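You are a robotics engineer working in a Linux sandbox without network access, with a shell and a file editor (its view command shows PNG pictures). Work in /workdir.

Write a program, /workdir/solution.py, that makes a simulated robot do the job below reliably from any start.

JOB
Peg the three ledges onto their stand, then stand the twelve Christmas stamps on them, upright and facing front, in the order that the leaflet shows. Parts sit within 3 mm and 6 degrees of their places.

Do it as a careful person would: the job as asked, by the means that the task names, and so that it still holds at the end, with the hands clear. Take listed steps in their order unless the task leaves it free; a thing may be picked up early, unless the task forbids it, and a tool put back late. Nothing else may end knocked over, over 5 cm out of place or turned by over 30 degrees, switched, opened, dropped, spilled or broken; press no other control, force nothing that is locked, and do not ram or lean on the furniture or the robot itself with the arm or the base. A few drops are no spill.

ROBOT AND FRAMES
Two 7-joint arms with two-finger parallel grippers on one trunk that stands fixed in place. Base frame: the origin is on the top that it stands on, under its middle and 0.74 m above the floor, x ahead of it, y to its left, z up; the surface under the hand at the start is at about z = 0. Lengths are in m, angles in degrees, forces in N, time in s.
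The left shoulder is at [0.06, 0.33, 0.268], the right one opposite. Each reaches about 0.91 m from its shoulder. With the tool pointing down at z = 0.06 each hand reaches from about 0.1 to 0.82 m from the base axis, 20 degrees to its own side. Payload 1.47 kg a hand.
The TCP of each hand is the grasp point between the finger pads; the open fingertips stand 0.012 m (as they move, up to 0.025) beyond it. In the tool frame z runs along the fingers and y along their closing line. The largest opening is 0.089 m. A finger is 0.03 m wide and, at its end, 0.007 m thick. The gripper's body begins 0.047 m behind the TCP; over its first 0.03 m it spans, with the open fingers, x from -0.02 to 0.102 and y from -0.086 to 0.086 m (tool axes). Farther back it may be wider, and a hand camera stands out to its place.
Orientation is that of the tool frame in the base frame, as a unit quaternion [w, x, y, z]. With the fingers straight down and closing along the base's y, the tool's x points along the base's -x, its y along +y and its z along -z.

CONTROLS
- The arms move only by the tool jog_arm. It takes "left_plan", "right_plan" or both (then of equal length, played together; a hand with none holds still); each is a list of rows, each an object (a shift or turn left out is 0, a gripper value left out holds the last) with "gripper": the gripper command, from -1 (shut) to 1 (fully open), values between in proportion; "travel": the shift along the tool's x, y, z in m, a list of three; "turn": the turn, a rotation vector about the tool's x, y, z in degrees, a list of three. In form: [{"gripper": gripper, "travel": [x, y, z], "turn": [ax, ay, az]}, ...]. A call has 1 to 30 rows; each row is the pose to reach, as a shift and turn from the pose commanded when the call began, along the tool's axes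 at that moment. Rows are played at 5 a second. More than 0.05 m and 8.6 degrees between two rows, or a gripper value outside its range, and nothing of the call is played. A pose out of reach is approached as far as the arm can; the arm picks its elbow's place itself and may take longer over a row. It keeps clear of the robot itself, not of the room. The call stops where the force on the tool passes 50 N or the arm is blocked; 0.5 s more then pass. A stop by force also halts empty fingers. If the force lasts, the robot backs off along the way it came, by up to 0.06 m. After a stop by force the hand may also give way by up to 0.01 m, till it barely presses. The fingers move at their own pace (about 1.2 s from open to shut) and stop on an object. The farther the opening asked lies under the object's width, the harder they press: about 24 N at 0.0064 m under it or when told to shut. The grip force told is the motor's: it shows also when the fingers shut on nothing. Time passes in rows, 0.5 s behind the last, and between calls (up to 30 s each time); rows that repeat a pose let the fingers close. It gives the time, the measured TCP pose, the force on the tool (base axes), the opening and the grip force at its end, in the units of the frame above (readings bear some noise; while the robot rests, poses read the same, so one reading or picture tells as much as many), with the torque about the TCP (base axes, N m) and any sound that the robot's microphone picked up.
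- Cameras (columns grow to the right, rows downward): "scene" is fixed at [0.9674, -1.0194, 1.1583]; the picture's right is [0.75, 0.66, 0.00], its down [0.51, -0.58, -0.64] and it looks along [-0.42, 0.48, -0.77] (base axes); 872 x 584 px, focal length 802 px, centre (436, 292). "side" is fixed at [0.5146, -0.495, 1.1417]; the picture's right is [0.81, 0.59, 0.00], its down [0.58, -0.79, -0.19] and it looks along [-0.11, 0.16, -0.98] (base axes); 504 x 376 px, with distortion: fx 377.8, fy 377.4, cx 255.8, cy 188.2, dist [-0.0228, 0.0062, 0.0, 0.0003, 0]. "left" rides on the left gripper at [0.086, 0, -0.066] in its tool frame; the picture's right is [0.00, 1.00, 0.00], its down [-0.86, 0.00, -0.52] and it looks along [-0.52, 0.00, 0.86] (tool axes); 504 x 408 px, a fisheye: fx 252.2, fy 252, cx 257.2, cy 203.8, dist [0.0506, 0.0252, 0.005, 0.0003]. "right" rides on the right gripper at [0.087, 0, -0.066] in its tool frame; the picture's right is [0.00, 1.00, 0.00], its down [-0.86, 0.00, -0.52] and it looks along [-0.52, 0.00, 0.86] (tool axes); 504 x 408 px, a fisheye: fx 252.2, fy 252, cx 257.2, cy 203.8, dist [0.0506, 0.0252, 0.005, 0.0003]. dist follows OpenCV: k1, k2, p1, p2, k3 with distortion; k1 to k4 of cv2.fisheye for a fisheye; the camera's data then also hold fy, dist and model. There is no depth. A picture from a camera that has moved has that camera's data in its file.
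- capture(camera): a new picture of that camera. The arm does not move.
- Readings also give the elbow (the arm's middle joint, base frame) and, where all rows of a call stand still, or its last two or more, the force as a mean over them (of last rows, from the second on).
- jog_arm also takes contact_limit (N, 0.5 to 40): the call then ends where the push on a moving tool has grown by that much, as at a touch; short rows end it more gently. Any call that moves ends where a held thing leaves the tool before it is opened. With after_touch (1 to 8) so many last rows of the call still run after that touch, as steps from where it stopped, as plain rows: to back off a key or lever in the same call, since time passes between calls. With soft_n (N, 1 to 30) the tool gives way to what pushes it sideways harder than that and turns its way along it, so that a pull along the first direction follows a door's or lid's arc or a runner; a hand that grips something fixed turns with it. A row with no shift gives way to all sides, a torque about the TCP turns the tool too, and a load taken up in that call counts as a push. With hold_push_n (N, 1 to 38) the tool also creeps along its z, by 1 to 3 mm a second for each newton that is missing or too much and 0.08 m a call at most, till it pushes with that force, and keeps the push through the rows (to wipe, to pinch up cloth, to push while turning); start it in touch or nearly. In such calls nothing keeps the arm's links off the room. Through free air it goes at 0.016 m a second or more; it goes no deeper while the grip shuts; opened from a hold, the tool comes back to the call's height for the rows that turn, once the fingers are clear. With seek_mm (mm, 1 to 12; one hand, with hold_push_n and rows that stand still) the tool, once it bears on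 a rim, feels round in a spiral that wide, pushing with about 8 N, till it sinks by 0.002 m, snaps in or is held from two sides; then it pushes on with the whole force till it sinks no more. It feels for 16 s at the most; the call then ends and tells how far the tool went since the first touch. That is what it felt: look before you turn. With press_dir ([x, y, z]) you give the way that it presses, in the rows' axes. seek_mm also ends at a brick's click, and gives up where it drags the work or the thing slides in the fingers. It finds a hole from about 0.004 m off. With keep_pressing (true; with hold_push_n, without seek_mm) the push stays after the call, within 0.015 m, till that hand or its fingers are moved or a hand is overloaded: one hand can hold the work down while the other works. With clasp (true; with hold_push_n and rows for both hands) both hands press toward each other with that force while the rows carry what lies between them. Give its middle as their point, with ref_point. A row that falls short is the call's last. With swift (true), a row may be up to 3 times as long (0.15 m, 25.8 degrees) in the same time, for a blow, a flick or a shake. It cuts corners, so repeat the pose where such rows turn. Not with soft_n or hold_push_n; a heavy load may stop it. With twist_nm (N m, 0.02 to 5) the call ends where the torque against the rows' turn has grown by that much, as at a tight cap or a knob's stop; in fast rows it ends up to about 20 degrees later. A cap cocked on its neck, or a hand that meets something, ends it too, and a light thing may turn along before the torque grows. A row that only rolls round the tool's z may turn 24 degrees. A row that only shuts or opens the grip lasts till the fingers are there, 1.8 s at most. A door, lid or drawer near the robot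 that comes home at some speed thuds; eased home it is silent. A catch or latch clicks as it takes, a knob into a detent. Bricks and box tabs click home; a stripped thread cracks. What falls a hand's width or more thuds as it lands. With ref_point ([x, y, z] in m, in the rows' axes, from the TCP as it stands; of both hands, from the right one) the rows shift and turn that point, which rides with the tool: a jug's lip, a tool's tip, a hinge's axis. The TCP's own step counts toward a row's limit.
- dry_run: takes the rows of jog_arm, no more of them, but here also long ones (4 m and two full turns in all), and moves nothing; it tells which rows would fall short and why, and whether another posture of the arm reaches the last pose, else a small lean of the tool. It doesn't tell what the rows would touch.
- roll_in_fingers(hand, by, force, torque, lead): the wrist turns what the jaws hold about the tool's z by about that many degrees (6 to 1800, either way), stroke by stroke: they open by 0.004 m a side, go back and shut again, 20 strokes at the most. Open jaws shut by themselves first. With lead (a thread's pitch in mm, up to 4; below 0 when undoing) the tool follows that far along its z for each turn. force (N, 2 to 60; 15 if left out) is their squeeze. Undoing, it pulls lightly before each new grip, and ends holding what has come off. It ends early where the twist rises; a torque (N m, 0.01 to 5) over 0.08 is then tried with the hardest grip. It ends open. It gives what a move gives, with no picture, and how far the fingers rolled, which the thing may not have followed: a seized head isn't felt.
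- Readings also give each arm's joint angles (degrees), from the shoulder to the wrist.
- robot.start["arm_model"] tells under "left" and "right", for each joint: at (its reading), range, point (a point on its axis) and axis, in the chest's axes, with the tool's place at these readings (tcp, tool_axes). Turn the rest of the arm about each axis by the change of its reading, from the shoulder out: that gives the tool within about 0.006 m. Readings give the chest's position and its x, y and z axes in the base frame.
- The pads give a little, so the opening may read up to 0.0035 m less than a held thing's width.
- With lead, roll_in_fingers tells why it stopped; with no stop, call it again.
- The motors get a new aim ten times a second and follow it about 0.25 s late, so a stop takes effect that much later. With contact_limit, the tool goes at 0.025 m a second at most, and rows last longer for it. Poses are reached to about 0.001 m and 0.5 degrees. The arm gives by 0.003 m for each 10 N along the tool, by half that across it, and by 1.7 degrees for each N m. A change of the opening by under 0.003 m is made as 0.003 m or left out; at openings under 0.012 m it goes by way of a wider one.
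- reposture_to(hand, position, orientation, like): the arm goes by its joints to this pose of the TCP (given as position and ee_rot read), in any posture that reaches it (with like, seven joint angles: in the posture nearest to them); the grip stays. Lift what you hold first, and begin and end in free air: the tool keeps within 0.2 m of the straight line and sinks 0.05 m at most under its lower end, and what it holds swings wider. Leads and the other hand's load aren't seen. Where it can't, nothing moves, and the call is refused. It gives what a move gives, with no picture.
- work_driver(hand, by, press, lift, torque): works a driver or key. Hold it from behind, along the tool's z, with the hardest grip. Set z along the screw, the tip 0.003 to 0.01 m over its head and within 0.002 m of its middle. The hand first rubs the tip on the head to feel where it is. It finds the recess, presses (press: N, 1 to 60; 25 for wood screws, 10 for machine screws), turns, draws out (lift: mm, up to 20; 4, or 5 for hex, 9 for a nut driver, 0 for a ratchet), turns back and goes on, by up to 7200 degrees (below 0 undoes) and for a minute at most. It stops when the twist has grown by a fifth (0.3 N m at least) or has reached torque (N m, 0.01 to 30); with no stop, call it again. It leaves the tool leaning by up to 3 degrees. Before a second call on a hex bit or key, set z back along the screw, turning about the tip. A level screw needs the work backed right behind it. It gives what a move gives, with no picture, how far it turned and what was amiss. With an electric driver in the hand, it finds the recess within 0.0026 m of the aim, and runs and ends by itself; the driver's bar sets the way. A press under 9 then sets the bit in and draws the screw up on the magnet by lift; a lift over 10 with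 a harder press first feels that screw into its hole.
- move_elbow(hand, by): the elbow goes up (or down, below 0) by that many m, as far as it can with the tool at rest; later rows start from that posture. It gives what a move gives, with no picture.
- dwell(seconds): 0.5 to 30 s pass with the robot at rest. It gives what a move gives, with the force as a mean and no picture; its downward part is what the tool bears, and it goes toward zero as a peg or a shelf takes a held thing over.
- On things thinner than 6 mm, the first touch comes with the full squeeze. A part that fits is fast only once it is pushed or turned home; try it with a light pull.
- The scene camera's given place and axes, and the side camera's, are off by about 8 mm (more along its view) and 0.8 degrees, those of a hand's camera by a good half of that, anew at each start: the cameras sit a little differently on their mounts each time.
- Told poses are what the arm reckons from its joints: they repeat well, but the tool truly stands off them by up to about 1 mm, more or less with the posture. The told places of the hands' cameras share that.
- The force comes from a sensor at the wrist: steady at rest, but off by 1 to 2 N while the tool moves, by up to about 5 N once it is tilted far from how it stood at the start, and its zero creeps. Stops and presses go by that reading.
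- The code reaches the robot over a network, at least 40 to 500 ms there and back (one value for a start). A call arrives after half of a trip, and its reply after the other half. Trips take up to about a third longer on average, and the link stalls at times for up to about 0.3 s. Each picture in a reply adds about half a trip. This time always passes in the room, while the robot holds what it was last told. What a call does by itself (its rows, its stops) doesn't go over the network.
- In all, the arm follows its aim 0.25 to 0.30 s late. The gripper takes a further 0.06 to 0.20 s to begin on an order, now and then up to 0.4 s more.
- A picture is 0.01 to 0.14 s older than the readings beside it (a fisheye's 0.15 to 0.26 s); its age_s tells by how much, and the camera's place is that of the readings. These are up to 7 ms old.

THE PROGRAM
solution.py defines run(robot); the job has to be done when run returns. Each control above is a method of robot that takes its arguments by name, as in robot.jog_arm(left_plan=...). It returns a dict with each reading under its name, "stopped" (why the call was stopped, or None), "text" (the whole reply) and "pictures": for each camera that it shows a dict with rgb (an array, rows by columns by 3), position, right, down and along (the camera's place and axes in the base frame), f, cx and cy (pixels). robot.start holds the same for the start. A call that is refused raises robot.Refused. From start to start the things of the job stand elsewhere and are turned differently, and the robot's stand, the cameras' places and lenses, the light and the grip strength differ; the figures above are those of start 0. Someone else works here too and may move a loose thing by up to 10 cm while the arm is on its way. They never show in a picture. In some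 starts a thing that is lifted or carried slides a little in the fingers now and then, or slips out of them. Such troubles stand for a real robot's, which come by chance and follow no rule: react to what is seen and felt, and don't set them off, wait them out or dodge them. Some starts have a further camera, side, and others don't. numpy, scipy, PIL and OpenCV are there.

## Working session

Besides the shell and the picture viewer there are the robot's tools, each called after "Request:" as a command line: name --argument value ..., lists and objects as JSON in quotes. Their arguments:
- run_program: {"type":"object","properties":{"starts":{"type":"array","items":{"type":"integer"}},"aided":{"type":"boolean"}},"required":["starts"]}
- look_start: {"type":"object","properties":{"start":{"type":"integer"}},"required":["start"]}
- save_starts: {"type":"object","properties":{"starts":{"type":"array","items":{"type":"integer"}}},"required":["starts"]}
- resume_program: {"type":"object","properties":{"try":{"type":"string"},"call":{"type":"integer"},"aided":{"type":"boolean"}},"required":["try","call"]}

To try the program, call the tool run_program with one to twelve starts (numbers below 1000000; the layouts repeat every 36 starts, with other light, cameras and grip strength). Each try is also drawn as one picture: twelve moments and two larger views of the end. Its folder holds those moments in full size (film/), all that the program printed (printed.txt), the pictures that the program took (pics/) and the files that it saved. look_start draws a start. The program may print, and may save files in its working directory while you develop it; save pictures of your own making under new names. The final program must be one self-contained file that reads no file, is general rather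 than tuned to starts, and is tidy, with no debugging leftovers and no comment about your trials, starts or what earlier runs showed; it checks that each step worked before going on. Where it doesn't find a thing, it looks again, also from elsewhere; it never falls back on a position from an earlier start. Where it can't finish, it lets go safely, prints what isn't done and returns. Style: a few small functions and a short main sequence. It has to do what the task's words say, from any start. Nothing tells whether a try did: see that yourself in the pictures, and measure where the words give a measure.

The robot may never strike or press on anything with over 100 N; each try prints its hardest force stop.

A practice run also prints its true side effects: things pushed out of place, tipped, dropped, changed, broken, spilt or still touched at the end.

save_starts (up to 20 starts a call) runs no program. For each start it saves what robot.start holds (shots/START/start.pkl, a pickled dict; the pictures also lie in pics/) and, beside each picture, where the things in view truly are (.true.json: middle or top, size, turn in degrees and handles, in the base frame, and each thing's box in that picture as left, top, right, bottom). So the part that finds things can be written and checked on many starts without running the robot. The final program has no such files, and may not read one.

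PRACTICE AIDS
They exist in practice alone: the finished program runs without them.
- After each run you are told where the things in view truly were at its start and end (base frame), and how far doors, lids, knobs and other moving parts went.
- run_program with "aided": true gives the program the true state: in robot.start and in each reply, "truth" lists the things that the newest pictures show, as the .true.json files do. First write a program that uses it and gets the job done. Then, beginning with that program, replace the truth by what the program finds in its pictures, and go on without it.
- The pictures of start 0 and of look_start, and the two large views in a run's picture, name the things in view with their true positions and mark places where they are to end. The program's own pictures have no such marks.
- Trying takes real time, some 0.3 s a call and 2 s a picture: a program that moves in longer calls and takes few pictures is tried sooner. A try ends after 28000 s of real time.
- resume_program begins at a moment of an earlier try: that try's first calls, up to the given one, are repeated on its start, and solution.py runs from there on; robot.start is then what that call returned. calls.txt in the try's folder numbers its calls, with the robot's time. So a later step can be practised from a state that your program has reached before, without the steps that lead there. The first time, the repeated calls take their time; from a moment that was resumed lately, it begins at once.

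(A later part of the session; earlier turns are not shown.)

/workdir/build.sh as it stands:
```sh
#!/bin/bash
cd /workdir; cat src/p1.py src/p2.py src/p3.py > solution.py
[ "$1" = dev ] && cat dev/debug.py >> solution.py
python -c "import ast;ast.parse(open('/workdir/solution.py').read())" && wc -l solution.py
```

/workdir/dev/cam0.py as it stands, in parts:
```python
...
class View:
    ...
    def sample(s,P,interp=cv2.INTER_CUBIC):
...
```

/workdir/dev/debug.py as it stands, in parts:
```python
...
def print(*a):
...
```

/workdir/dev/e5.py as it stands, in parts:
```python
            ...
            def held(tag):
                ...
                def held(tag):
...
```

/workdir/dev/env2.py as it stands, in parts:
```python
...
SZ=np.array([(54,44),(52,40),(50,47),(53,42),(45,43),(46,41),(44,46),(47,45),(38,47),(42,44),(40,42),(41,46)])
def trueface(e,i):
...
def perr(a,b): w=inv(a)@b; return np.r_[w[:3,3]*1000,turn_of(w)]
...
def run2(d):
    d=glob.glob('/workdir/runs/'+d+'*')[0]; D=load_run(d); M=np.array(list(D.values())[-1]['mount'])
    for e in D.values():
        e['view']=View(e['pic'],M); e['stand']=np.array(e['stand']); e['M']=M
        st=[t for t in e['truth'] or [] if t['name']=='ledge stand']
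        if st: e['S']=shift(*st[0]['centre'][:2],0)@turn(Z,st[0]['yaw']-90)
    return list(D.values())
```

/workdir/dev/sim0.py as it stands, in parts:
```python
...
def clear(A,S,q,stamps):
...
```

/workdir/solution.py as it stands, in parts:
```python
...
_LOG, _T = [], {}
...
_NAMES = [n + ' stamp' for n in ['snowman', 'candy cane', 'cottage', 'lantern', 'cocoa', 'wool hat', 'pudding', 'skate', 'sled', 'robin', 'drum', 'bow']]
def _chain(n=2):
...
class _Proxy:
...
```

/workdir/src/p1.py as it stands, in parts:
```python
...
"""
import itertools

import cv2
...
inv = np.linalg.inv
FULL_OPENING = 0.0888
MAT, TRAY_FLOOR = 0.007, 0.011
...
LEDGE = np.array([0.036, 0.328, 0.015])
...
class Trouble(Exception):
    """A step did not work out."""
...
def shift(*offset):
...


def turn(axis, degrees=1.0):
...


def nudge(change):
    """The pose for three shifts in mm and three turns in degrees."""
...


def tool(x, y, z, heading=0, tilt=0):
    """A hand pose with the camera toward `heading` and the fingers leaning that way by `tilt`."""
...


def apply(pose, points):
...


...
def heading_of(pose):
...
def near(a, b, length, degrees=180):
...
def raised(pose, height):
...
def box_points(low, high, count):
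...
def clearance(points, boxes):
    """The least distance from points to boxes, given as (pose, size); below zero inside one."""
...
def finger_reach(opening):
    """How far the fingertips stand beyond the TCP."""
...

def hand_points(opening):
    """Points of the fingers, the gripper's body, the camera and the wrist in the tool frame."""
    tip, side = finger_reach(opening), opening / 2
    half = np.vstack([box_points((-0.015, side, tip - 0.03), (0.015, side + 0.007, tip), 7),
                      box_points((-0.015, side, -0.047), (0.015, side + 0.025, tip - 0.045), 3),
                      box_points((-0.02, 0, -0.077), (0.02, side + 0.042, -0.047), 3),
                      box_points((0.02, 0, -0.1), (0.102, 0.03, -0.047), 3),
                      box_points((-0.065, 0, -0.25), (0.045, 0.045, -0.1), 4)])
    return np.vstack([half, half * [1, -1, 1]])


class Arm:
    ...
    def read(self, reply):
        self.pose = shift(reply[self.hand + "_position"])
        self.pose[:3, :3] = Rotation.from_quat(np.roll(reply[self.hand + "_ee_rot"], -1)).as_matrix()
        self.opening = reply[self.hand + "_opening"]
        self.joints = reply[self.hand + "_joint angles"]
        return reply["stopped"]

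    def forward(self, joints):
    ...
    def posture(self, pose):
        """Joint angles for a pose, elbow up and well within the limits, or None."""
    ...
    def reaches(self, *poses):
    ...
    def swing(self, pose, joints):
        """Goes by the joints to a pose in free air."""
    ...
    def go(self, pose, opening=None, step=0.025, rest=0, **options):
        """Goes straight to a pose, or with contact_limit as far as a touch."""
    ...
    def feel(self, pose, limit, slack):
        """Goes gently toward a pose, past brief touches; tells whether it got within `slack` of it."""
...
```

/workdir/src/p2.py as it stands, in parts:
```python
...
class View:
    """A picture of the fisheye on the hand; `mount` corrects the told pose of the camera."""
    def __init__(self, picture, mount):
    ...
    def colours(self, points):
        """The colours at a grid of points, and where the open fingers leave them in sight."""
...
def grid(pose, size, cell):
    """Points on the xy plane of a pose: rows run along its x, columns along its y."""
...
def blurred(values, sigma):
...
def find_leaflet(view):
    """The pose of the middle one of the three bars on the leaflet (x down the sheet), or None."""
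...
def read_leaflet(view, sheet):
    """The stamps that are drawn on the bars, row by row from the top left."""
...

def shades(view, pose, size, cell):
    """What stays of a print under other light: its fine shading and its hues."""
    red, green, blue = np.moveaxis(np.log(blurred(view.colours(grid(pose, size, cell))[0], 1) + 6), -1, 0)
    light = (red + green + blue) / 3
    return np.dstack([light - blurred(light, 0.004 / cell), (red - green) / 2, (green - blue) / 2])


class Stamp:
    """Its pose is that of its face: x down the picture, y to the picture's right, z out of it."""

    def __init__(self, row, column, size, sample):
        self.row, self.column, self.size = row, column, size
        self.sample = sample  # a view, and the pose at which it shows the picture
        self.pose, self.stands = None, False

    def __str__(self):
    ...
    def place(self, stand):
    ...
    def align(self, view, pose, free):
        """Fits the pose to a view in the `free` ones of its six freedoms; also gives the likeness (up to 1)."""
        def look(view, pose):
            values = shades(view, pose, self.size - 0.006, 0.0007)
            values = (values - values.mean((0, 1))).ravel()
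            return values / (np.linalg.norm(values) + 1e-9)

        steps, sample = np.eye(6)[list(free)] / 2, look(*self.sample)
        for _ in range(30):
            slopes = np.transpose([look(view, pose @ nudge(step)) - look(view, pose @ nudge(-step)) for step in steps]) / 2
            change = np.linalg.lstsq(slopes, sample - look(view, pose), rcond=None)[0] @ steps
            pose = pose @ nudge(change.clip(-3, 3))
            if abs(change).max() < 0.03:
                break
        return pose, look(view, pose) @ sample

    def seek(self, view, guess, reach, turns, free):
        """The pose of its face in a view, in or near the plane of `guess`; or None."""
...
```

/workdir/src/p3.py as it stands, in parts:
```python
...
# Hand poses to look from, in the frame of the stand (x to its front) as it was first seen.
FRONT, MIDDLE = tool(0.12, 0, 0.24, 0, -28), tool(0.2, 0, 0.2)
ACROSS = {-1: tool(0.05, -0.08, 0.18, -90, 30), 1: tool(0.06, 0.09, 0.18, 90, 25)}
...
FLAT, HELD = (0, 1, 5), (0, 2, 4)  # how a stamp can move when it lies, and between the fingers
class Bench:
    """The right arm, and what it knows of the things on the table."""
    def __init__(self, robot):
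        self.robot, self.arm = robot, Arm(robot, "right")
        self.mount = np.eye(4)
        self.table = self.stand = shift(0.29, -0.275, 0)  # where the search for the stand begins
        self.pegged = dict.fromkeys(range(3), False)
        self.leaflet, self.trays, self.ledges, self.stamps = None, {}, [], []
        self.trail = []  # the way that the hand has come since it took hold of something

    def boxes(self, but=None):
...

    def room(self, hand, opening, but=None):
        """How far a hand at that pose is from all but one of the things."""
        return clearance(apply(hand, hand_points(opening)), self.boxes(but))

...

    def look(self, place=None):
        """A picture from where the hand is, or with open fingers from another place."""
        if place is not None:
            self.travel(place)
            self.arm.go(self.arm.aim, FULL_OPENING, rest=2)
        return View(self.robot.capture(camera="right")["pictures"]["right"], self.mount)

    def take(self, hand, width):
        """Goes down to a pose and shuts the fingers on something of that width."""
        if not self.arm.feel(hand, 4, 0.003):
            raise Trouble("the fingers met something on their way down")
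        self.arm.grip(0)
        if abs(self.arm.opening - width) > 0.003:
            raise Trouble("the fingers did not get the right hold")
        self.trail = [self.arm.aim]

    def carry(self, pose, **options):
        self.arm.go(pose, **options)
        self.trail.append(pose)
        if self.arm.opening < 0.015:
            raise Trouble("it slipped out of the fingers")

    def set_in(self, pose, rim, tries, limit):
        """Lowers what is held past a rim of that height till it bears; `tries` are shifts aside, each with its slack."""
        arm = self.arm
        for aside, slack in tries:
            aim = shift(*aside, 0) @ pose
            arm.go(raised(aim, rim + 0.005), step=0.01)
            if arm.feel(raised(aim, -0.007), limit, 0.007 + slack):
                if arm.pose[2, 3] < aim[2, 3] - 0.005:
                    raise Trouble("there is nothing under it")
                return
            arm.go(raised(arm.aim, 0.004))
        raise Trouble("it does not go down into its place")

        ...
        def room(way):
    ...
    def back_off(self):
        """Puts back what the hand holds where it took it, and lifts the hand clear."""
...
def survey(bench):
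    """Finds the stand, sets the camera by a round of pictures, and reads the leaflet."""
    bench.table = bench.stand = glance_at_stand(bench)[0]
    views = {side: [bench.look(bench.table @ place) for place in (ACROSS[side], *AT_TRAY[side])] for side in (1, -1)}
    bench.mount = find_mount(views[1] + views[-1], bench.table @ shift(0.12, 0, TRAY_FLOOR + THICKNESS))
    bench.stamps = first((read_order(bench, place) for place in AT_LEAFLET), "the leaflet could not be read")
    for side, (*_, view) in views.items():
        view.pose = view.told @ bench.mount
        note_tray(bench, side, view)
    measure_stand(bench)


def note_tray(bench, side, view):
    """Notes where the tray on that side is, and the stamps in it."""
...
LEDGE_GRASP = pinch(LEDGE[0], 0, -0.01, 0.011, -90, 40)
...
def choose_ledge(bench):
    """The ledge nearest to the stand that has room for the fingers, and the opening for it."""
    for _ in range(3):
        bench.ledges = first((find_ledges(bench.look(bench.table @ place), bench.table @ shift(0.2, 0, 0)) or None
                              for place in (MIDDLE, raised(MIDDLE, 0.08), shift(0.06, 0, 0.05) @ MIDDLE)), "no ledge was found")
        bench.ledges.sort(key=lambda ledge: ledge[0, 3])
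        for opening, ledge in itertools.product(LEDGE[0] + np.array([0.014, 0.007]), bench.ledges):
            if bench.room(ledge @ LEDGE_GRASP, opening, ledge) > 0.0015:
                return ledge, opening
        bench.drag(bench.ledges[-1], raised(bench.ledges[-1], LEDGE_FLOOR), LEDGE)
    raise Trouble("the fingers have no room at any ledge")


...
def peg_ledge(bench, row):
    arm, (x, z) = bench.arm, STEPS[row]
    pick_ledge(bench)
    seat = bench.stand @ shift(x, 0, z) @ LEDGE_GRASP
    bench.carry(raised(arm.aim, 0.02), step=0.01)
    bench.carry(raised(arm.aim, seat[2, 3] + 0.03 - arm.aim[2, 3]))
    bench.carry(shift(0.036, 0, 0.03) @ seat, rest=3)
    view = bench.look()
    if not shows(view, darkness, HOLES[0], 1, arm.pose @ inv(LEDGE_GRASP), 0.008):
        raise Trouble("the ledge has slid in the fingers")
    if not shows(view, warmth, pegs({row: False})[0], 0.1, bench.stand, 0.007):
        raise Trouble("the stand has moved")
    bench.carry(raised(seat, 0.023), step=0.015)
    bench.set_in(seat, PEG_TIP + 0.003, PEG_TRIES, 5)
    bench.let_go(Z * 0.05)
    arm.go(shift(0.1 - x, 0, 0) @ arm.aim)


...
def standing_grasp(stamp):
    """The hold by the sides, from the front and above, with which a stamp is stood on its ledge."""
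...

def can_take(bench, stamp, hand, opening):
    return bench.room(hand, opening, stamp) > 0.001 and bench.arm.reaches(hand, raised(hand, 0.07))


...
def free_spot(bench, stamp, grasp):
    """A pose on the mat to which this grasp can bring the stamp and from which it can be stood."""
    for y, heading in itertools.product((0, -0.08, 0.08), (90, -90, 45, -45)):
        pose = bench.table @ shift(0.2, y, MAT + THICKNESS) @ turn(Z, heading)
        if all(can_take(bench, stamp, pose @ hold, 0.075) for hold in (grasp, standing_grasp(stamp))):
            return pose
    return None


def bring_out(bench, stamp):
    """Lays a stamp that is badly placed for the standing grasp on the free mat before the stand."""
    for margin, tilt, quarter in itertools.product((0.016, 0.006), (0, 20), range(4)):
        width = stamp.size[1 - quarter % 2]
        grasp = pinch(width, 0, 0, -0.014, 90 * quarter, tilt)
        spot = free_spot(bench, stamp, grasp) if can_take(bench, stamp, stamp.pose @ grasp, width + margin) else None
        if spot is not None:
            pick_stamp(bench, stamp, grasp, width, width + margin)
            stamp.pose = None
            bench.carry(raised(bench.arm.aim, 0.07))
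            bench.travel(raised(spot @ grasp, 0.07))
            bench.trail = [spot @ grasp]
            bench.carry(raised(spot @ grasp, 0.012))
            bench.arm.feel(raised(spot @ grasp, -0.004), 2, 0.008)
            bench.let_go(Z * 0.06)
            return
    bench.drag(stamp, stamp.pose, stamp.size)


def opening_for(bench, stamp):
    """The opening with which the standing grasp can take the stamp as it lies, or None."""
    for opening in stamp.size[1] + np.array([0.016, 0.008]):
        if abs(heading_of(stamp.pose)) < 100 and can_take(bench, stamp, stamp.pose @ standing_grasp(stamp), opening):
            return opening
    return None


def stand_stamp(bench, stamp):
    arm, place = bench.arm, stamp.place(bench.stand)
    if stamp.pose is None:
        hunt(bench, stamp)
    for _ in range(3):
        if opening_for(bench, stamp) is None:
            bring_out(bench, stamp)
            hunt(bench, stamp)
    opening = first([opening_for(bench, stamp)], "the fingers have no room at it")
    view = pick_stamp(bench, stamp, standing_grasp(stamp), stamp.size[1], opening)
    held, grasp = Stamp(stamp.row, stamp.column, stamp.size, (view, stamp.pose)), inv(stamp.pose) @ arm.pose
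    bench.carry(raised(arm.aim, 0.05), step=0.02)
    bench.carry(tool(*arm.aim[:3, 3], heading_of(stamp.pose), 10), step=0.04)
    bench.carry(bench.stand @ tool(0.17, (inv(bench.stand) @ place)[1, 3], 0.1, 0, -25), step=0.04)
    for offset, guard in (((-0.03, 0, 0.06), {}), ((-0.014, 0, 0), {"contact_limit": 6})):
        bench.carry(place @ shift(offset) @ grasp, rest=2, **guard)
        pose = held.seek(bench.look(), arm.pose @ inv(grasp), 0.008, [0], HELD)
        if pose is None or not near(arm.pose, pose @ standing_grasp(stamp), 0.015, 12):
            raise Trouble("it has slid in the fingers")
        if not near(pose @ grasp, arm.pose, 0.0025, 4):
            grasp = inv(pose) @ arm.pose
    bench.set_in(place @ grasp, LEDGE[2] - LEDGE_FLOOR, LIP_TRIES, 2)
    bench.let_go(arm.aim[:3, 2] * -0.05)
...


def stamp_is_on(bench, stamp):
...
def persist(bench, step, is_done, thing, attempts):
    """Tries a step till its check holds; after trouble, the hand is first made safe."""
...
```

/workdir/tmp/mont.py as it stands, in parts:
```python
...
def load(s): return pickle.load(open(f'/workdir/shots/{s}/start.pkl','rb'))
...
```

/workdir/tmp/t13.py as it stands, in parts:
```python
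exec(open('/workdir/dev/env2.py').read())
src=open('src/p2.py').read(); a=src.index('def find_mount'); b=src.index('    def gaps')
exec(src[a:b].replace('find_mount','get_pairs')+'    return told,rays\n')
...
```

View /workdir/tmp/a.png

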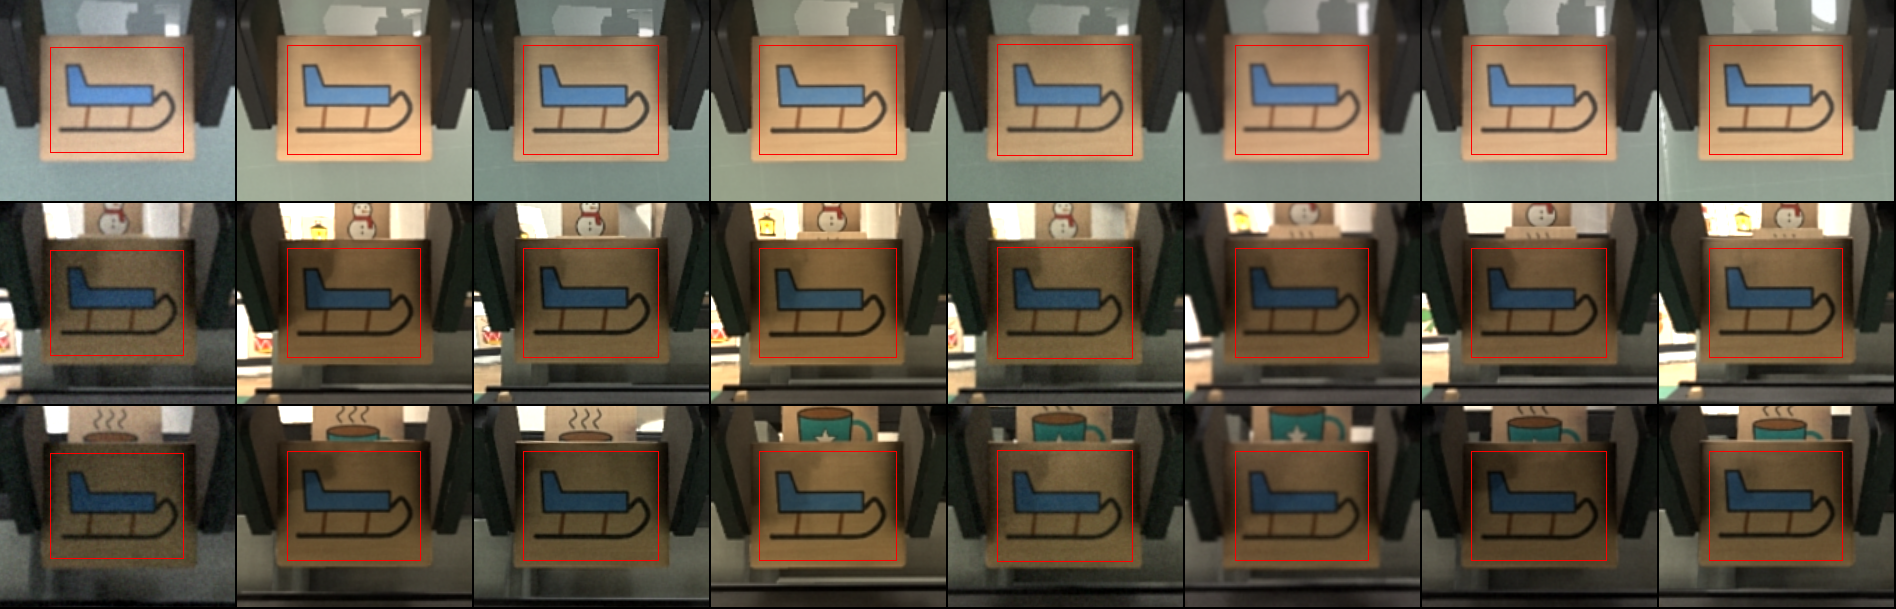

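```bash
cd /workdir && cat > tmp/c2.py <<'EOF'
exec(open('/workdir/dev/env2.py').read())
H=pickle.load(open('tmp/held.pkl','rb'))
H=[h for h in H if not (h['run']=='016_start12' and h['j'] in (3,4)) and not (h['run']=='016_start4' and h['j']==9)]
def mk(off=6,sig=0.004,hue_hp=False,huew=0.5,pre=1,norm=False,logfirst=False):
    def sh(view,pose,size,cell):
        c=view.colours(grid(pose,size,cell))[0]
        if off<0: o=-off*c.mean()
        else: o=off
        L=blurred(np.log(c+o),pre) if logfirst else np.log(blurred(c,pre)+o)
        r,g,b=np.moveaxis(L,-1,0); l=(r+g+b)/3
        out=np.dstack([l,(r-g)*huew,(g-b)*huew])
        lo=blurred(out,sig/cell)
        if not hue_hp: lo[...,1:]=0
        out=out-lo
        if norm: out=out/np.sqrt(blurred((out**2).sum(2),0.004/cell)+0.1*(out**2).sum(2).mean())[...,None]
        return out
    return sh
def test(name,sh,free,crop=0,sub=2):
    global shades
    shades=sh; R=[];J=[]
    for h in H[::sub]+[h for h in H[1::sub] if h['j'] in (8,10)]:
        s=Stamp(0,0,h['size']-crop,(View(h['pics'][0],h['M']),h['P']))
        for k in (1,2):
            v=View(h['pics'][k],h['M']); P=v.pose@inv(s.sample[0].pose)@h['P']; p,l=s.align(v,P,free); R.append(np.r_[perr(P,p),l]); J.append(h['j'])
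    R=np.array(R);J=np.array(J)
    print(name.ljust(28),'mean',R.mean(0)[[0,1,2,4,6]],'rms',np.sqrt((R**2).mean(0))[[0,1,2,4]],'max',abs(R).max(0)[[2,4]],'sled',R[J==8].mean(0)[[2,4]],flush=True)
if __name__=='__main__':
    test('base',mk(),HELD)
    test('y free',mk(),(0,1,2,4))
    test('5 free',mk(),(0,1,2,4,5))
    test('hue hp',mk(hue_hp=True),(0,1,2,4))
    test('hue hp 2mm',mk(hue_hp=True,sig=0.002),(0,1,2,4))
    test('hue hp 2mm rel',mk(hue_hp=True,sig=0.002,off=-0.3),(0,1,2,4))
    test('hue hp 1.2mm rel',mk(hue_hp=True,sig=0.0012,off=-0.3),(0,1,2,4))
    test('hue hp 2mm rel crop',mk(hue_hp=True,sig=0.002,off=-0.3),(0,1,2,4),0.002)
    test('hue hp 2mm rel norm',mk(hue_hp=True,sig=0.002,off=-0.3,norm=True),(0,1,2,4))
EOF
time python tmp/c2.py
```

```text
base                         mean [ 0.03 -0.   -0.62 -1.35  0.97] rms [0.04 0.   0.72 2.67] max [1.47 7.1 ] sled [-1.12 -4.29]
y free                       mean [ 0.03 -0.01 -0.65 -1.39  0.97] rms [0.04 0.06 0.75 2.63] max [1.56 6.99] sled [-1.15 -4.26]
5 free                       mean [ 0.03 -0.01 -0.66 -1.41  0.97] rms [0.04 0.06 0.76 2.61] max [1.53 7.17] sled [-1.16 -4.11]
hue hp                       mean [ 0.03 -0.01 -0.65 -1.07  0.96] rms [0.05 0.06 0.74 2.29] max [1.62 7.08] sled [-1.16 -3.32]
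hue hp 2mm                   mean [ 0.02 -0.   -0.31 -0.82  0.97] rms [0.03 0.03 0.36 1.53] max [0.92 5.41] sled [-0.61 -2.69]
hue hp 2mm rel               mean [ 0.02  0.   -0.3  -0.74  0.98] rms [0.03 0.03 0.36 1.43] max [0.92 5.26] sled [-0.6  -2.53]
hue hp 1.2mm rel             mean [ 0.02 -0.   -0.16 -0.36  0.98] rms [0.02 0.02 0.2  1.06] max [0.56 4.77] sled [-0.33 -1.64]
hue hp 2mm rel crop          mean [ 0.02  0.   -0.15 -0.19  0.98] rms [0.03 0.02 0.22 1.02] max [0.67 4.18] sled [-0.33 -1.21]
hue hp 2mm rel norm          mean [ 0.02  0.   -0.3  -0.58  0.96] rms [0.03 0.03 0.37 1.47] max [0.87 6.4 ] sled [-0.56 -0.51]
real	1m13.720s
user	1m12.495s
sys	0m0.208s
```

```bash
cd /workdir && cat > tmp/c3.py <<'EOF'
exec(open('tmp/c2.py').read().split("if __name__")[0])
import sys
def align(self, view, pose, free, cell=0.0007):
    def look(view, pose):
        values = shades(view, pose, self.size - 0.006, CELL)
        if TAPER: values=values*np.sqrt(np.outer(*[np.clip(np.minimum(np.arange(n)+1,n-np.arange(n))*CELL/TAPER,0,1) for n in values.shape[:2]]))[...,None]
        values = (values - values.mean((0, 1))).ravel()
        return values / (np.linalg.norm(values) + 1e-9)
    steps, sample = np.eye(6)[list(free)] / 2*STEP, look(*self.sample)
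    for _ in range(30):
        slopes = np.transpose([look(view, pose @ nudge(step)) - look(view, pose @ nudge(-step)) for step in steps]) / 2
        change = np.linalg.lstsq(slopes, sample - look(view, pose), rcond=None)[0] @ steps
        pose = pose @ nudge(change.clip(-3, 3))
        if abs(change).max() < 0.03: break
    return pose, look(view, pose) @ sample
Stamp.align=align
A=[('c.7 s1.4 crop2',0.0007,0,1,dict(sig=0.0014),0.002),('c.7 s1.4 taper',0.0007,0.004,1,dict(sig=0.0014),0.0),('c.7 s1.4 crop4',0.0007,0,1,dict(sig=0.0014),0.004),('c.7 s2 crop4',0.0007,0,1,dict(sig=0.002),0.004),
('c.4 s.8 crop2',0.0004,0,.5,dict(sig=0.0008),0.002),('c.4 s1.2 crop2',0.0004,0,.5,dict(sig=0.0012),0.002),('c.4 s1.2 crop2 logf',0.0004,0,.5,dict(sig=0.0012,logfirst=True),0.002),('c.4 s1.2 crop4',0.0004,0,.5,dict(sig=0.0012),0.004)]
for n,CELL,TAPER,STEP,k,crop in A[int(sys.argv[1])::2]:
    test(n,mk(hue_hp=True,off=-0.3,**k),HELD,crop)
EOF
(python tmp/c3.py 0 & python tmp/c3.py 1; wait)
```

```text
c.7 s1.4 crop2               mean [ 0.02 -0.   -0.09 -0.08  0.98] rms [0.02 0.   0.15 0.9 ] max [0.39 4.29] sled [-0.22 -0.93]
c.7 s1.4 taper               mean [ 0.02 -0.   -0.06  0.02  0.99] rms [0.02 0.   0.12 0.86] max [0.34 4.76] sled [-0.17 -0.59]
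c.7 s1.4 crop4               mean [ 0.02  0.   -0.05  0.19  0.99] rms [0.03 0.   0.15 1.02] max [0.43 4.69] sled [-0.09 -0.66]
c.7 s2 crop4                 mean [ 0.02  0.   -0.07  0.13  0.98] rms [0.03 0.   0.18 1.06] max [0.48 4.69] sled [-0.12 -0.99]
c.4 s.8 crop2                mean [ 0.01 -0.   -0.02  0.13  0.98] rms [0.02 0.   0.06 0.44] max [0.18 1.65] sled [-0.06  0.22]
c.4 s1.2 crop2               mean [ 0.01 -0.   -0.03  0.06  0.98] rms [0.02 0.   0.07 0.44] max [0.23 1.57] sled [-0.09  0.02]
c.4 s1.2 crop2 logf          mean [ 0.01 -0.   -0.03 -0.04  0.99] rms [0.02 0.   0.06 0.4 ] max [0.21 1.35] sled [-0.08 -0.02]
c.4 s1.2 crop4               mean [ 0.01 -0.   -0.01  0.18  0.99] rms [0.02 0.   0.08 0.52] max [0.3  1.92] sled [-0.04  0.21]
```

```bash
cd /workdir && cp -r src src_016 && python - <<'EOF'
p=open('src/p2.py').read()
a=p.index('def shades('); b=p.index('class Stamp')
p=p[:a]+'''def shades(view, pose, size, cell):
    """What stays of a print under other light: the fine changes of its brightness and its hues."""
    colours = view.colours(grid(pose, size, cell))[0]
    red, green, blue = np.moveaxis(blurred(np.log(colours + 0.3 * colours.mean() + 1), 1), -1, 0)
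    values = np.dstack([(red + green + blue) / 3, (red - green) / 2, (green - blue) / 2])
    return values - blurred(values, 3)


'''+p[b:]
p=p.replace('''    def __init__(self, row, column, size, sample):
        self.row, self.column, self.size = row, column, size
        self.sample = sample  # a view, and the pose at which it shows the picture
''','''    def __init__(self, row, column, size, sample, detail=0.001):
        self.row, self.column, self.size = row, column, size
        self.sample, self.detail = sample, detail  # a view with the pose at which it shows the print, and how finely
''')
p=p.replace("self.size - 0.006, 0.0007)","self.size - 0.008, self.detail)").replace("np.eye(6)[list(free)] / 2,","np.eye(6)[list(free)] * 600 * self.detail,").replace("self.size - 0.006","self.size - 0.008")
open('src/p2.py','w').write(p)
EOF
cat > tmp/c4.py <<'EOF'
exec(open('/workdir/dev/env2.py').read())
import re
T=[];F=[];err=[];W=[]
for d in sorted(glob.glob('runs/016*'))[int(sys.argv[1])::2]:
    E=run2(d[5:]+'/'); k=[i for i,e in enumerate(E) if 'read_order' in e['who']][-1]
    v=E[k]['view']; st=read_leaflet(v,find_leaflet(v)); W.append(np.array([s.size*1000 for s in st])-SZ)
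    like=[0]; a0=Stamp.align
    def al(s,*a): r=a0(s,*a); like[0]=r[1]; return r
    Stamp.align=al
    t=[];f=[];h=[];fr=[]
    for e,side in ((E[2],1),(E[5],-1)):
        for j,s in enumerate(st):
            p=s.seek(e['view'],e['stand']@shift(0.12,side*0.3,0.035),0.17,range(0,360,15),FLAT); tf=trueface(E[3 if side>0 else 7],j)
            there=j in ((0,1,3,5,7,9) if side>0 else (2,4,6,8,10,11))
            (t if there else f).append(like[0])
            if there and p is not None: err.append(perr(tf,p))
    for e in E:
        if e['who']=='stand_stamp/pick_stamp/look':
            dd,j=min((np.linalg.norm(trueface(e,j)[:3,3]-e['pose'][:3,3]),j) for j in range(12) if trueface(e,j) is not None)
            if dd<0.05: st[j].seek(e['view'],trueface(e,j),0.005,[0],FLAT); h.append(like[0])
    e=E[-1]
    for s in st: s.seek(e['view'],s.place(e['stand']),0.006,[0],(1,2)); fr.append(like[0])
    Stamp.align=a0
    print(d,'true',np.sort(t)[:3],'false',np.sort(f)[-3:],'hover',np.sort(h)[:3],'front',np.sort(fr)[:4],flush=True)
print(np.mean(err,0),np.std(err,0),np.mean(W,(0,1)),np.std(W,(0,1)))
EOF
(python tmp/c4.py 0 & python tmp/c4.py 1; wait)
```

```text
Traceback (most recent call last):
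  File "/workdir/tmp/c4.py", line 5, in <module>
    E=run2(d[5:]+'/'); k=[i for i,e in enumerate(E) if 'read_order' in e['who']][-1]
  File "<string>", line 28, in run2
  File "/workdir/dev/data.py", line 4, in load_run
    log=json.load(open(d+'/log.json')); files=[f for f in sorted(glob.glob(d+'/pics/*.json')) if '/000_' not in f and 'true' not in f]
                  ~~~~^^^^^^^^^^^^^^^
NotADirectoryError: [Errno 20] Not a directory: '/workdir/runs/016_start10/dbg.txt/log.json'
Traceback (most recent call last):
  File "/workdir/tmp/c4.py", line 5, in <module>
    E=run2(d[5:]+'/'); k=[i for i,e in enumerate(E) if 'read_order' in e['who']][-1]
  File "<string>", line 28, in run2
  File "/workdir/dev/data.py", line 4, in load_run
    log=json.load(open(d+'/log.json')); files=[f for f in sorted(glob.glob(d+'/pics/*.json')) if '/000_' not in f and 'true' not in f]
                  ~~~~^^^^^^^^^^^^^^^
NotADirectoryError: [Errno 20] Not a directory: '/workdir/runs/016_start1/dbg.txt/log.json'
```

```bash
cd /workdir && sed -i "s|d=glob.glob('/workdir/runs/'+d+'\*')\[0\]; D=load_run(d)|d=sorted(glob.glob('/workdir/runs/'+d+'*'))[0]; D=load_run(d)|" dev/env2.py && sed -i "s|run2(d\[5:\]+'/')|run2(d[5:])|" tmp/c4.py && export OMP_NUM_THREADS=1 && (python tmp/c4.py 0 & python tmp/c4.py 1; wait)
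```

```text
runs/016_start10 true [0.47 0.86 0.94] false [0.54 0.56 0.57] hover [0.92 0.92 0.92] front [0.9  0.9  0.92 0.92]
runs/016_start1 true [0.49 0.86 0.93] false [0.53 0.54 0.58] hover [0.92 0.93 0.94] front [0.82 0.89 0.9  0.92]
runs/016_start12 true [0.47 0.86 0.91] false [0.53 0.53 0.55] hover [0.91 0.92 0.93] front [0.87 0.9  0.93 0.93]
runs/016_start11 true [0.59 0.89 0.95] false [0.5  0.53 0.54] hover [0.91 0.92 0.93] front [0.89 0.91 0.91 0.93]
runs/016_start3 true [0.52 0.78 0.87] false [0.55 0.55 0.59] hover [0.88 0.88 0.9 ] front [0.75 0.83 0.88 0.91]
runs/016_start13 true [0.46 0.87 0.94] false [0.54 0.56 0.58] hover [0.93 0.93 0.94] front [0.87 0.88 0.92 0.92]
runs/016_start5 true [0.43 0.88 0.95] false [0.52 0.53 0.53] hover [0.9  0.91 0.92] front [0.86 0.92 0.93 0.93]
runs/016_start4 true [0.55 0.9  0.96] false [0.54 0.54 0.55] hover [0.89 0.91 0.91] front [0.23 0.37 0.83 0.92]
runs/016_start7 true [0.62 0.89 0.96] false [0.51 0.52 0.53] hover [0.91 0.92 0.93] front [0.26 0.78 0.9  0.92]
runs/016_start6 true [0.53 0.85 0.94] false [0.55 0.56 0.58] hover [0.91 0.92 0.93] front [0.2  0.71 0.87 0.9 ]
runs/016_start9 true [0.5  0.86 0.95] false [0.49 0.55 0.55] hover [0.83 0.89 0.92] front [-0.02  0.16  0.16  0.2 ]
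[ 0.71  0.16  0.    0.    0.   -0.05] [0.64 0.66 0.   0.   0.   0.4 ] [ 0.7  -0.42] [0.43 0.46]
runs/016_start8 true [0.54 0.82 0.83] false [0.57 0.61 0.62] hover [0.9  0.91 0.92] front [0.85 0.88 0.89 0.9 ]
[ 0.66 -0.11  0.    0.    0.   -0.  ] [0.54 0.56 0.   0.   0.   0.41] [ 0.4  -0.88] [0.47 0.43]
```

```bash
cd /workdir && python - <<'EOF'
p=open('src/p1.py').read()
p=p.replace('''def hand_points(opening):
    """Points of the fingers, the gripper's body, the camera and the wrist in the tool frame."""
    tip, side = finger_reach(opening), opening / 2
    half = np.vstack([box_points((-0.015, side, tip - 0.03), (0.015, side + 0.007, tip), 7),
''','''def hand_points(opening, width):
    """Points (tool frame) of the fingers as they shut to `width`, the gripper's body, the camera and the wrist."""
    tip, side = finger_reach(width), opening / 2
    half = np.vstack([box_points((-0.015, width / 2, tip - 0.03), (0.015, side + 0.007, tip), 7),
''')
p=p.replace('''        self.joints = reply[self.hand + "_joint angles"]
''','''        self.joints = reply[self.hand + "_joint angles"]
        self.load = -reply[self.hand + "_wrist_force"][2]
''')
open('src/p1.py','w').write(p)
p=open('src/p3.py').read()
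p=p.replace("tool(0.12, 0, 0.24, 0, -28)","tool(0.12, 0, 0.24, 0, -36)")
a=p.index('    def room(self'); b=p.index('    def look(self')
p=p[:a]+'''    def room(self, hand, opening, width=None, but=None):
        """How far a hand at that pose, as it shuts to `width`, is from the mat and all but one of the things."""
        points = apply(hand, hand_points(opening, width or opening))
        return min(clearance(points, self.boxes(but)), points[:, 2].min() - MAT)

    def travel(self, pose):
        """Swings to a pose in free air, by way of a point before the stand if the direct way is not clear."""
        arm = self.arm
        ends = min(self.room(hand, arm.opening) for hand in (arm.pose, pose))
        for least, via in itertools.product((0.025, 0.01), ([], *([self.table @ tool(0.2, y, 0.22)] for y in (0, -0.2, 0.2)))):
            route = [(stop, arm.posture(stop)) for stop in (*via, pose)]
            if all(joints is not None for _, joints in route):
                legs = itertools.pairwise([arm.joints, *(joints for _, joints in route)])
                way = [arm.forward(joints) for leg in legs for joints in np.linspace(*leg, 12)]
                if min(self.room(hand, arm.opening) for hand in way) > min(least, ends - 0.002):
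                    with contextlib.suppress(self.robot.Refused):
                        return [arm.swing(*stop) for stop in route]
        raise Trouble("the hand has no clear way")

'''+p[b:]
p=p.replace('''        if not self.arm.feel(hand, 4, 0.003):''','''        self.tare = self.arm.load
        if not self.arm.feel(hand, 4, 0.003):''')
p=p.replace('''    def carry(self, pose, **options):
        self.arm.go(pose, **options)
        self.trail.append(pose)
        if self.arm.opening < 0.015:
            raise Trouble("it slipped out of the fingers")
''','''    def carry(self, pose, **options):
        self.arm.go(pose, **options)
        self.trail.append(pose)
        if self.arm.opening < 0.015:
            raise Trouble("it slipped out of the fingers")

    def lift(self, height):
        self.carry(raised(self.arm.aim, height), step=0.015)
        if self.arm.load > self.tare + 2.5:
            raise Trouble("something else hangs on it")
''')
p=p.replace('''        arm = self.arm
        if self.trail and arm.opening > 0.015:
''','''        arm = self.arm
        arm.go(arm.aim, rest=4)
        if self.trail and arm.opening > 0.015:
''')
p=p.replace("self.trail = []  # the way that the hand has come since it took hold of something","self.tare, self.trail = 0, []  # the empty hand's load, and its way since it took hold of something")
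p=p.replace("bench.room(ledge @ LEDGE_GRASP, opening, ledge)","bench.room(ledge @ LEDGE_GRASP, opening, LEDGE[0], ledge)")
p=p.replace("    bench.carry(raised(arm.aim, 0.02), step=0.01)\n","    bench.lift(0.02)\n")
p=p.replace('''def can_take(bench, stamp, hand, opening):
    return bench.room(hand, opening, stamp) > 0.001 and bench.arm.reaches(hand, raised(hand, 0.07))
''','''def can_take(bench, stamp, hand, opening, width):
    way = [raised(hand, height) for height in (0, 0.02, 0.045, 0.07)]
    return all(bench.room(pose, opening, width, stamp) > 0.001 for pose in way) and bench.arm.reaches(way[0], way[-1])
''')
p=p.replace("pose @ hold, 0.075)","pose @ hold, 0.075, 0.04)").replace("stamp.pose @ grasp, width + margin)","stamp.pose @ grasp, width + margin, width)").replace("stamp.pose @ standing_grasp(stamp), opening)","stamp.pose @ standing_grasp(stamp), opening, stamp.size[1])")
p=p.replace("bench.carry(raised(bench.arm.aim, 0.07))","bench.lift(0.07)")
p=p.replace('''(view, stamp.pose)), inv(stamp.pose) @ arm.pose
    bench.carry(raised(arm.aim, 0.05), step=0.02)
    bench.carry(tool(*arm.aim[:3, 3], heading_of(stamp.pose), 10), step=0.04)
    bench.carry(bench.stand @ tool(0.17, (inv(bench.stand) @ place)[1, 3], 0.1, 0, -25), step=0.04)
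''','''(view, stamp.pose), 0.0004), inv(stamp.pose) @ arm.pose
    bench.lift(0.05)
    bench.carry(tool(*arm.aim[:3, 3], heading_of(stamp.pose), 15))
    for y in (np.clip((inv(bench.stand) @ arm.aim)[1, 3], -0.17, 0.17), (inv(bench.stand) @ place)[1, 3]):
        bench.carry(bench.stand @ tool(0.16, y, 0.085, 0, 15))
''')
p=p.replace('''        if not near(pose @ grasp, arm.pose, 0.0025, 4):
            grasp = inv(pose) @ arm.pose
''','''        grasp = inv(pose) @ arm.pose
''')
p=p.replace('''    for side, (*_, view) in views.items():
        view.pose = view.told @ bench.mount
        note_tray(bench, side, view)
''','''    for side, (*_, slanted, view) in views.items():
        view.pose, slanted.pose = view.told @ bench.mount, slanted.told @ bench.mount
        note_tray(bench, side, view)
''')
open('src/p3.py','w').write(p)
p=open('src/p1.py').read().replace("import itertools\n","import contextlib\nimport itertools\n"); open('src/p1.py','w').write(p)
EOF
cat > dev/x_drop.py <<'EOF'

# ---- experiment: drop every stamp somewhere on its way, and take pictures of it
import random as _random
_DROP = dict(left=None)
_ga0 = _Proxy.__getattr__
def _ga(s, name):
    f = _ga0(s, name)
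    if name != 'jog_arm': return f
    def call(**k):
        rows = k.get('right_plan')
        if rows and _DROP['left'] is not None and s.bench.trail and _DROP.get('from', 'carry') in _chain():
            if _DROP['left'] < len(rows):
                n = _DROP['left']; _DROP['left'] = None
                g = 2 * (s.bench.arm.opening + 0.005) / FULL_OPENING - 1
                rows = [dict(r) for r in rows[:n + 3]]
                for r in rows[n:]: r['gripper'] = g
                r = f(right_plan=rows); p = apply(inv(s.bench.stand), r['right_position']) * 1000
                r = dict(f(right_plan=[{'gripper': g}, {'gripper': -1}, {'gripper': -1}])); r['stopped'] = 'INJECTED drop at %s tilt %.0f' % (p.round(), np.degrees(np.arcsin(s.bench.arm.pose[0, 2])))
                return r
            _DROP['left'] -= len(rows)
        return f(**k)
    return call
_Proxy.__getattr__ = _ga
EOF
cat > dev/x_drop1.py <<'EOF'
def _run0(robot):
    bench, left = Bench(robot), Arm(robot, "left")
    left.go(shift(0.36, 0.5, 0.34) @ turn(Z, 45) @ shift(-left.aim[:3, 3]) @ left.aim, step=0.04)
    survey(bench)
    for row in (2, 1, 0): persist(bench, peg_ledge, ledge_is_on, row, 5)
    bench.ledges = []
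    rnd = _random.Random(int(robot.start['right_position'][0] * 1e6) + int(robot.start['pictures']['right']['rgb'].sum()))
    for i, stamp in enumerate(bench.stamps):
        if stamp.pose is None: continue
        _DROP['left'] = rnd.randint(3, 50) if i % 3 == 0 else rnd.randint(28, 50) if i % 3 == 1 else None
        try: stand_stamp(bench, stamp); _DROP['left'] = None; stamp_is_on(bench, stamp); continue
        except (Trouble, robot.Refused) as t: print(stamp, t)
        _DROP['left'] = None
        try:
            bench.back_off(); stamp_is_on(bench, stamp); bench.look(bench.table @ MIDDLE)
            t = _T[_NAMES[i]][0]; c = apply(inv(bench.stand), t['centre']); print('LANDED', _NAMES[i], (c * 1000).round(), t['yaw'], t['tilt'])
            if c[2] < 0: continue
            stamp.pose = shift(t['centre']) @ turn(Z, t['yaw'] - 90) @ turn(Y, 90 - t['tilt']) @ shift(0, 0, 0.012)
            for h, tl in ((0, 15), (60, -10), (-60, -10)):
                cam = turn(Z, h) @ turn(Y, -tl) @ turn(X, 180)
                pose = shift(t['centre']) @ cam @ shift(-0.086, 0, 0.066) @ shift(0.52 * 0.19, 0, -0.86 * 0.19)
                try: bench.look(pose)
                except Trouble as e: print('   no view', h, e)
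        except (Trouble, robot.Refused) as t: print('  after', t)
EOF
./build.sh dev; cat dev/x_drop.py dev/x_drop1.py >> solution.py
```

```text
952 solution.py
```

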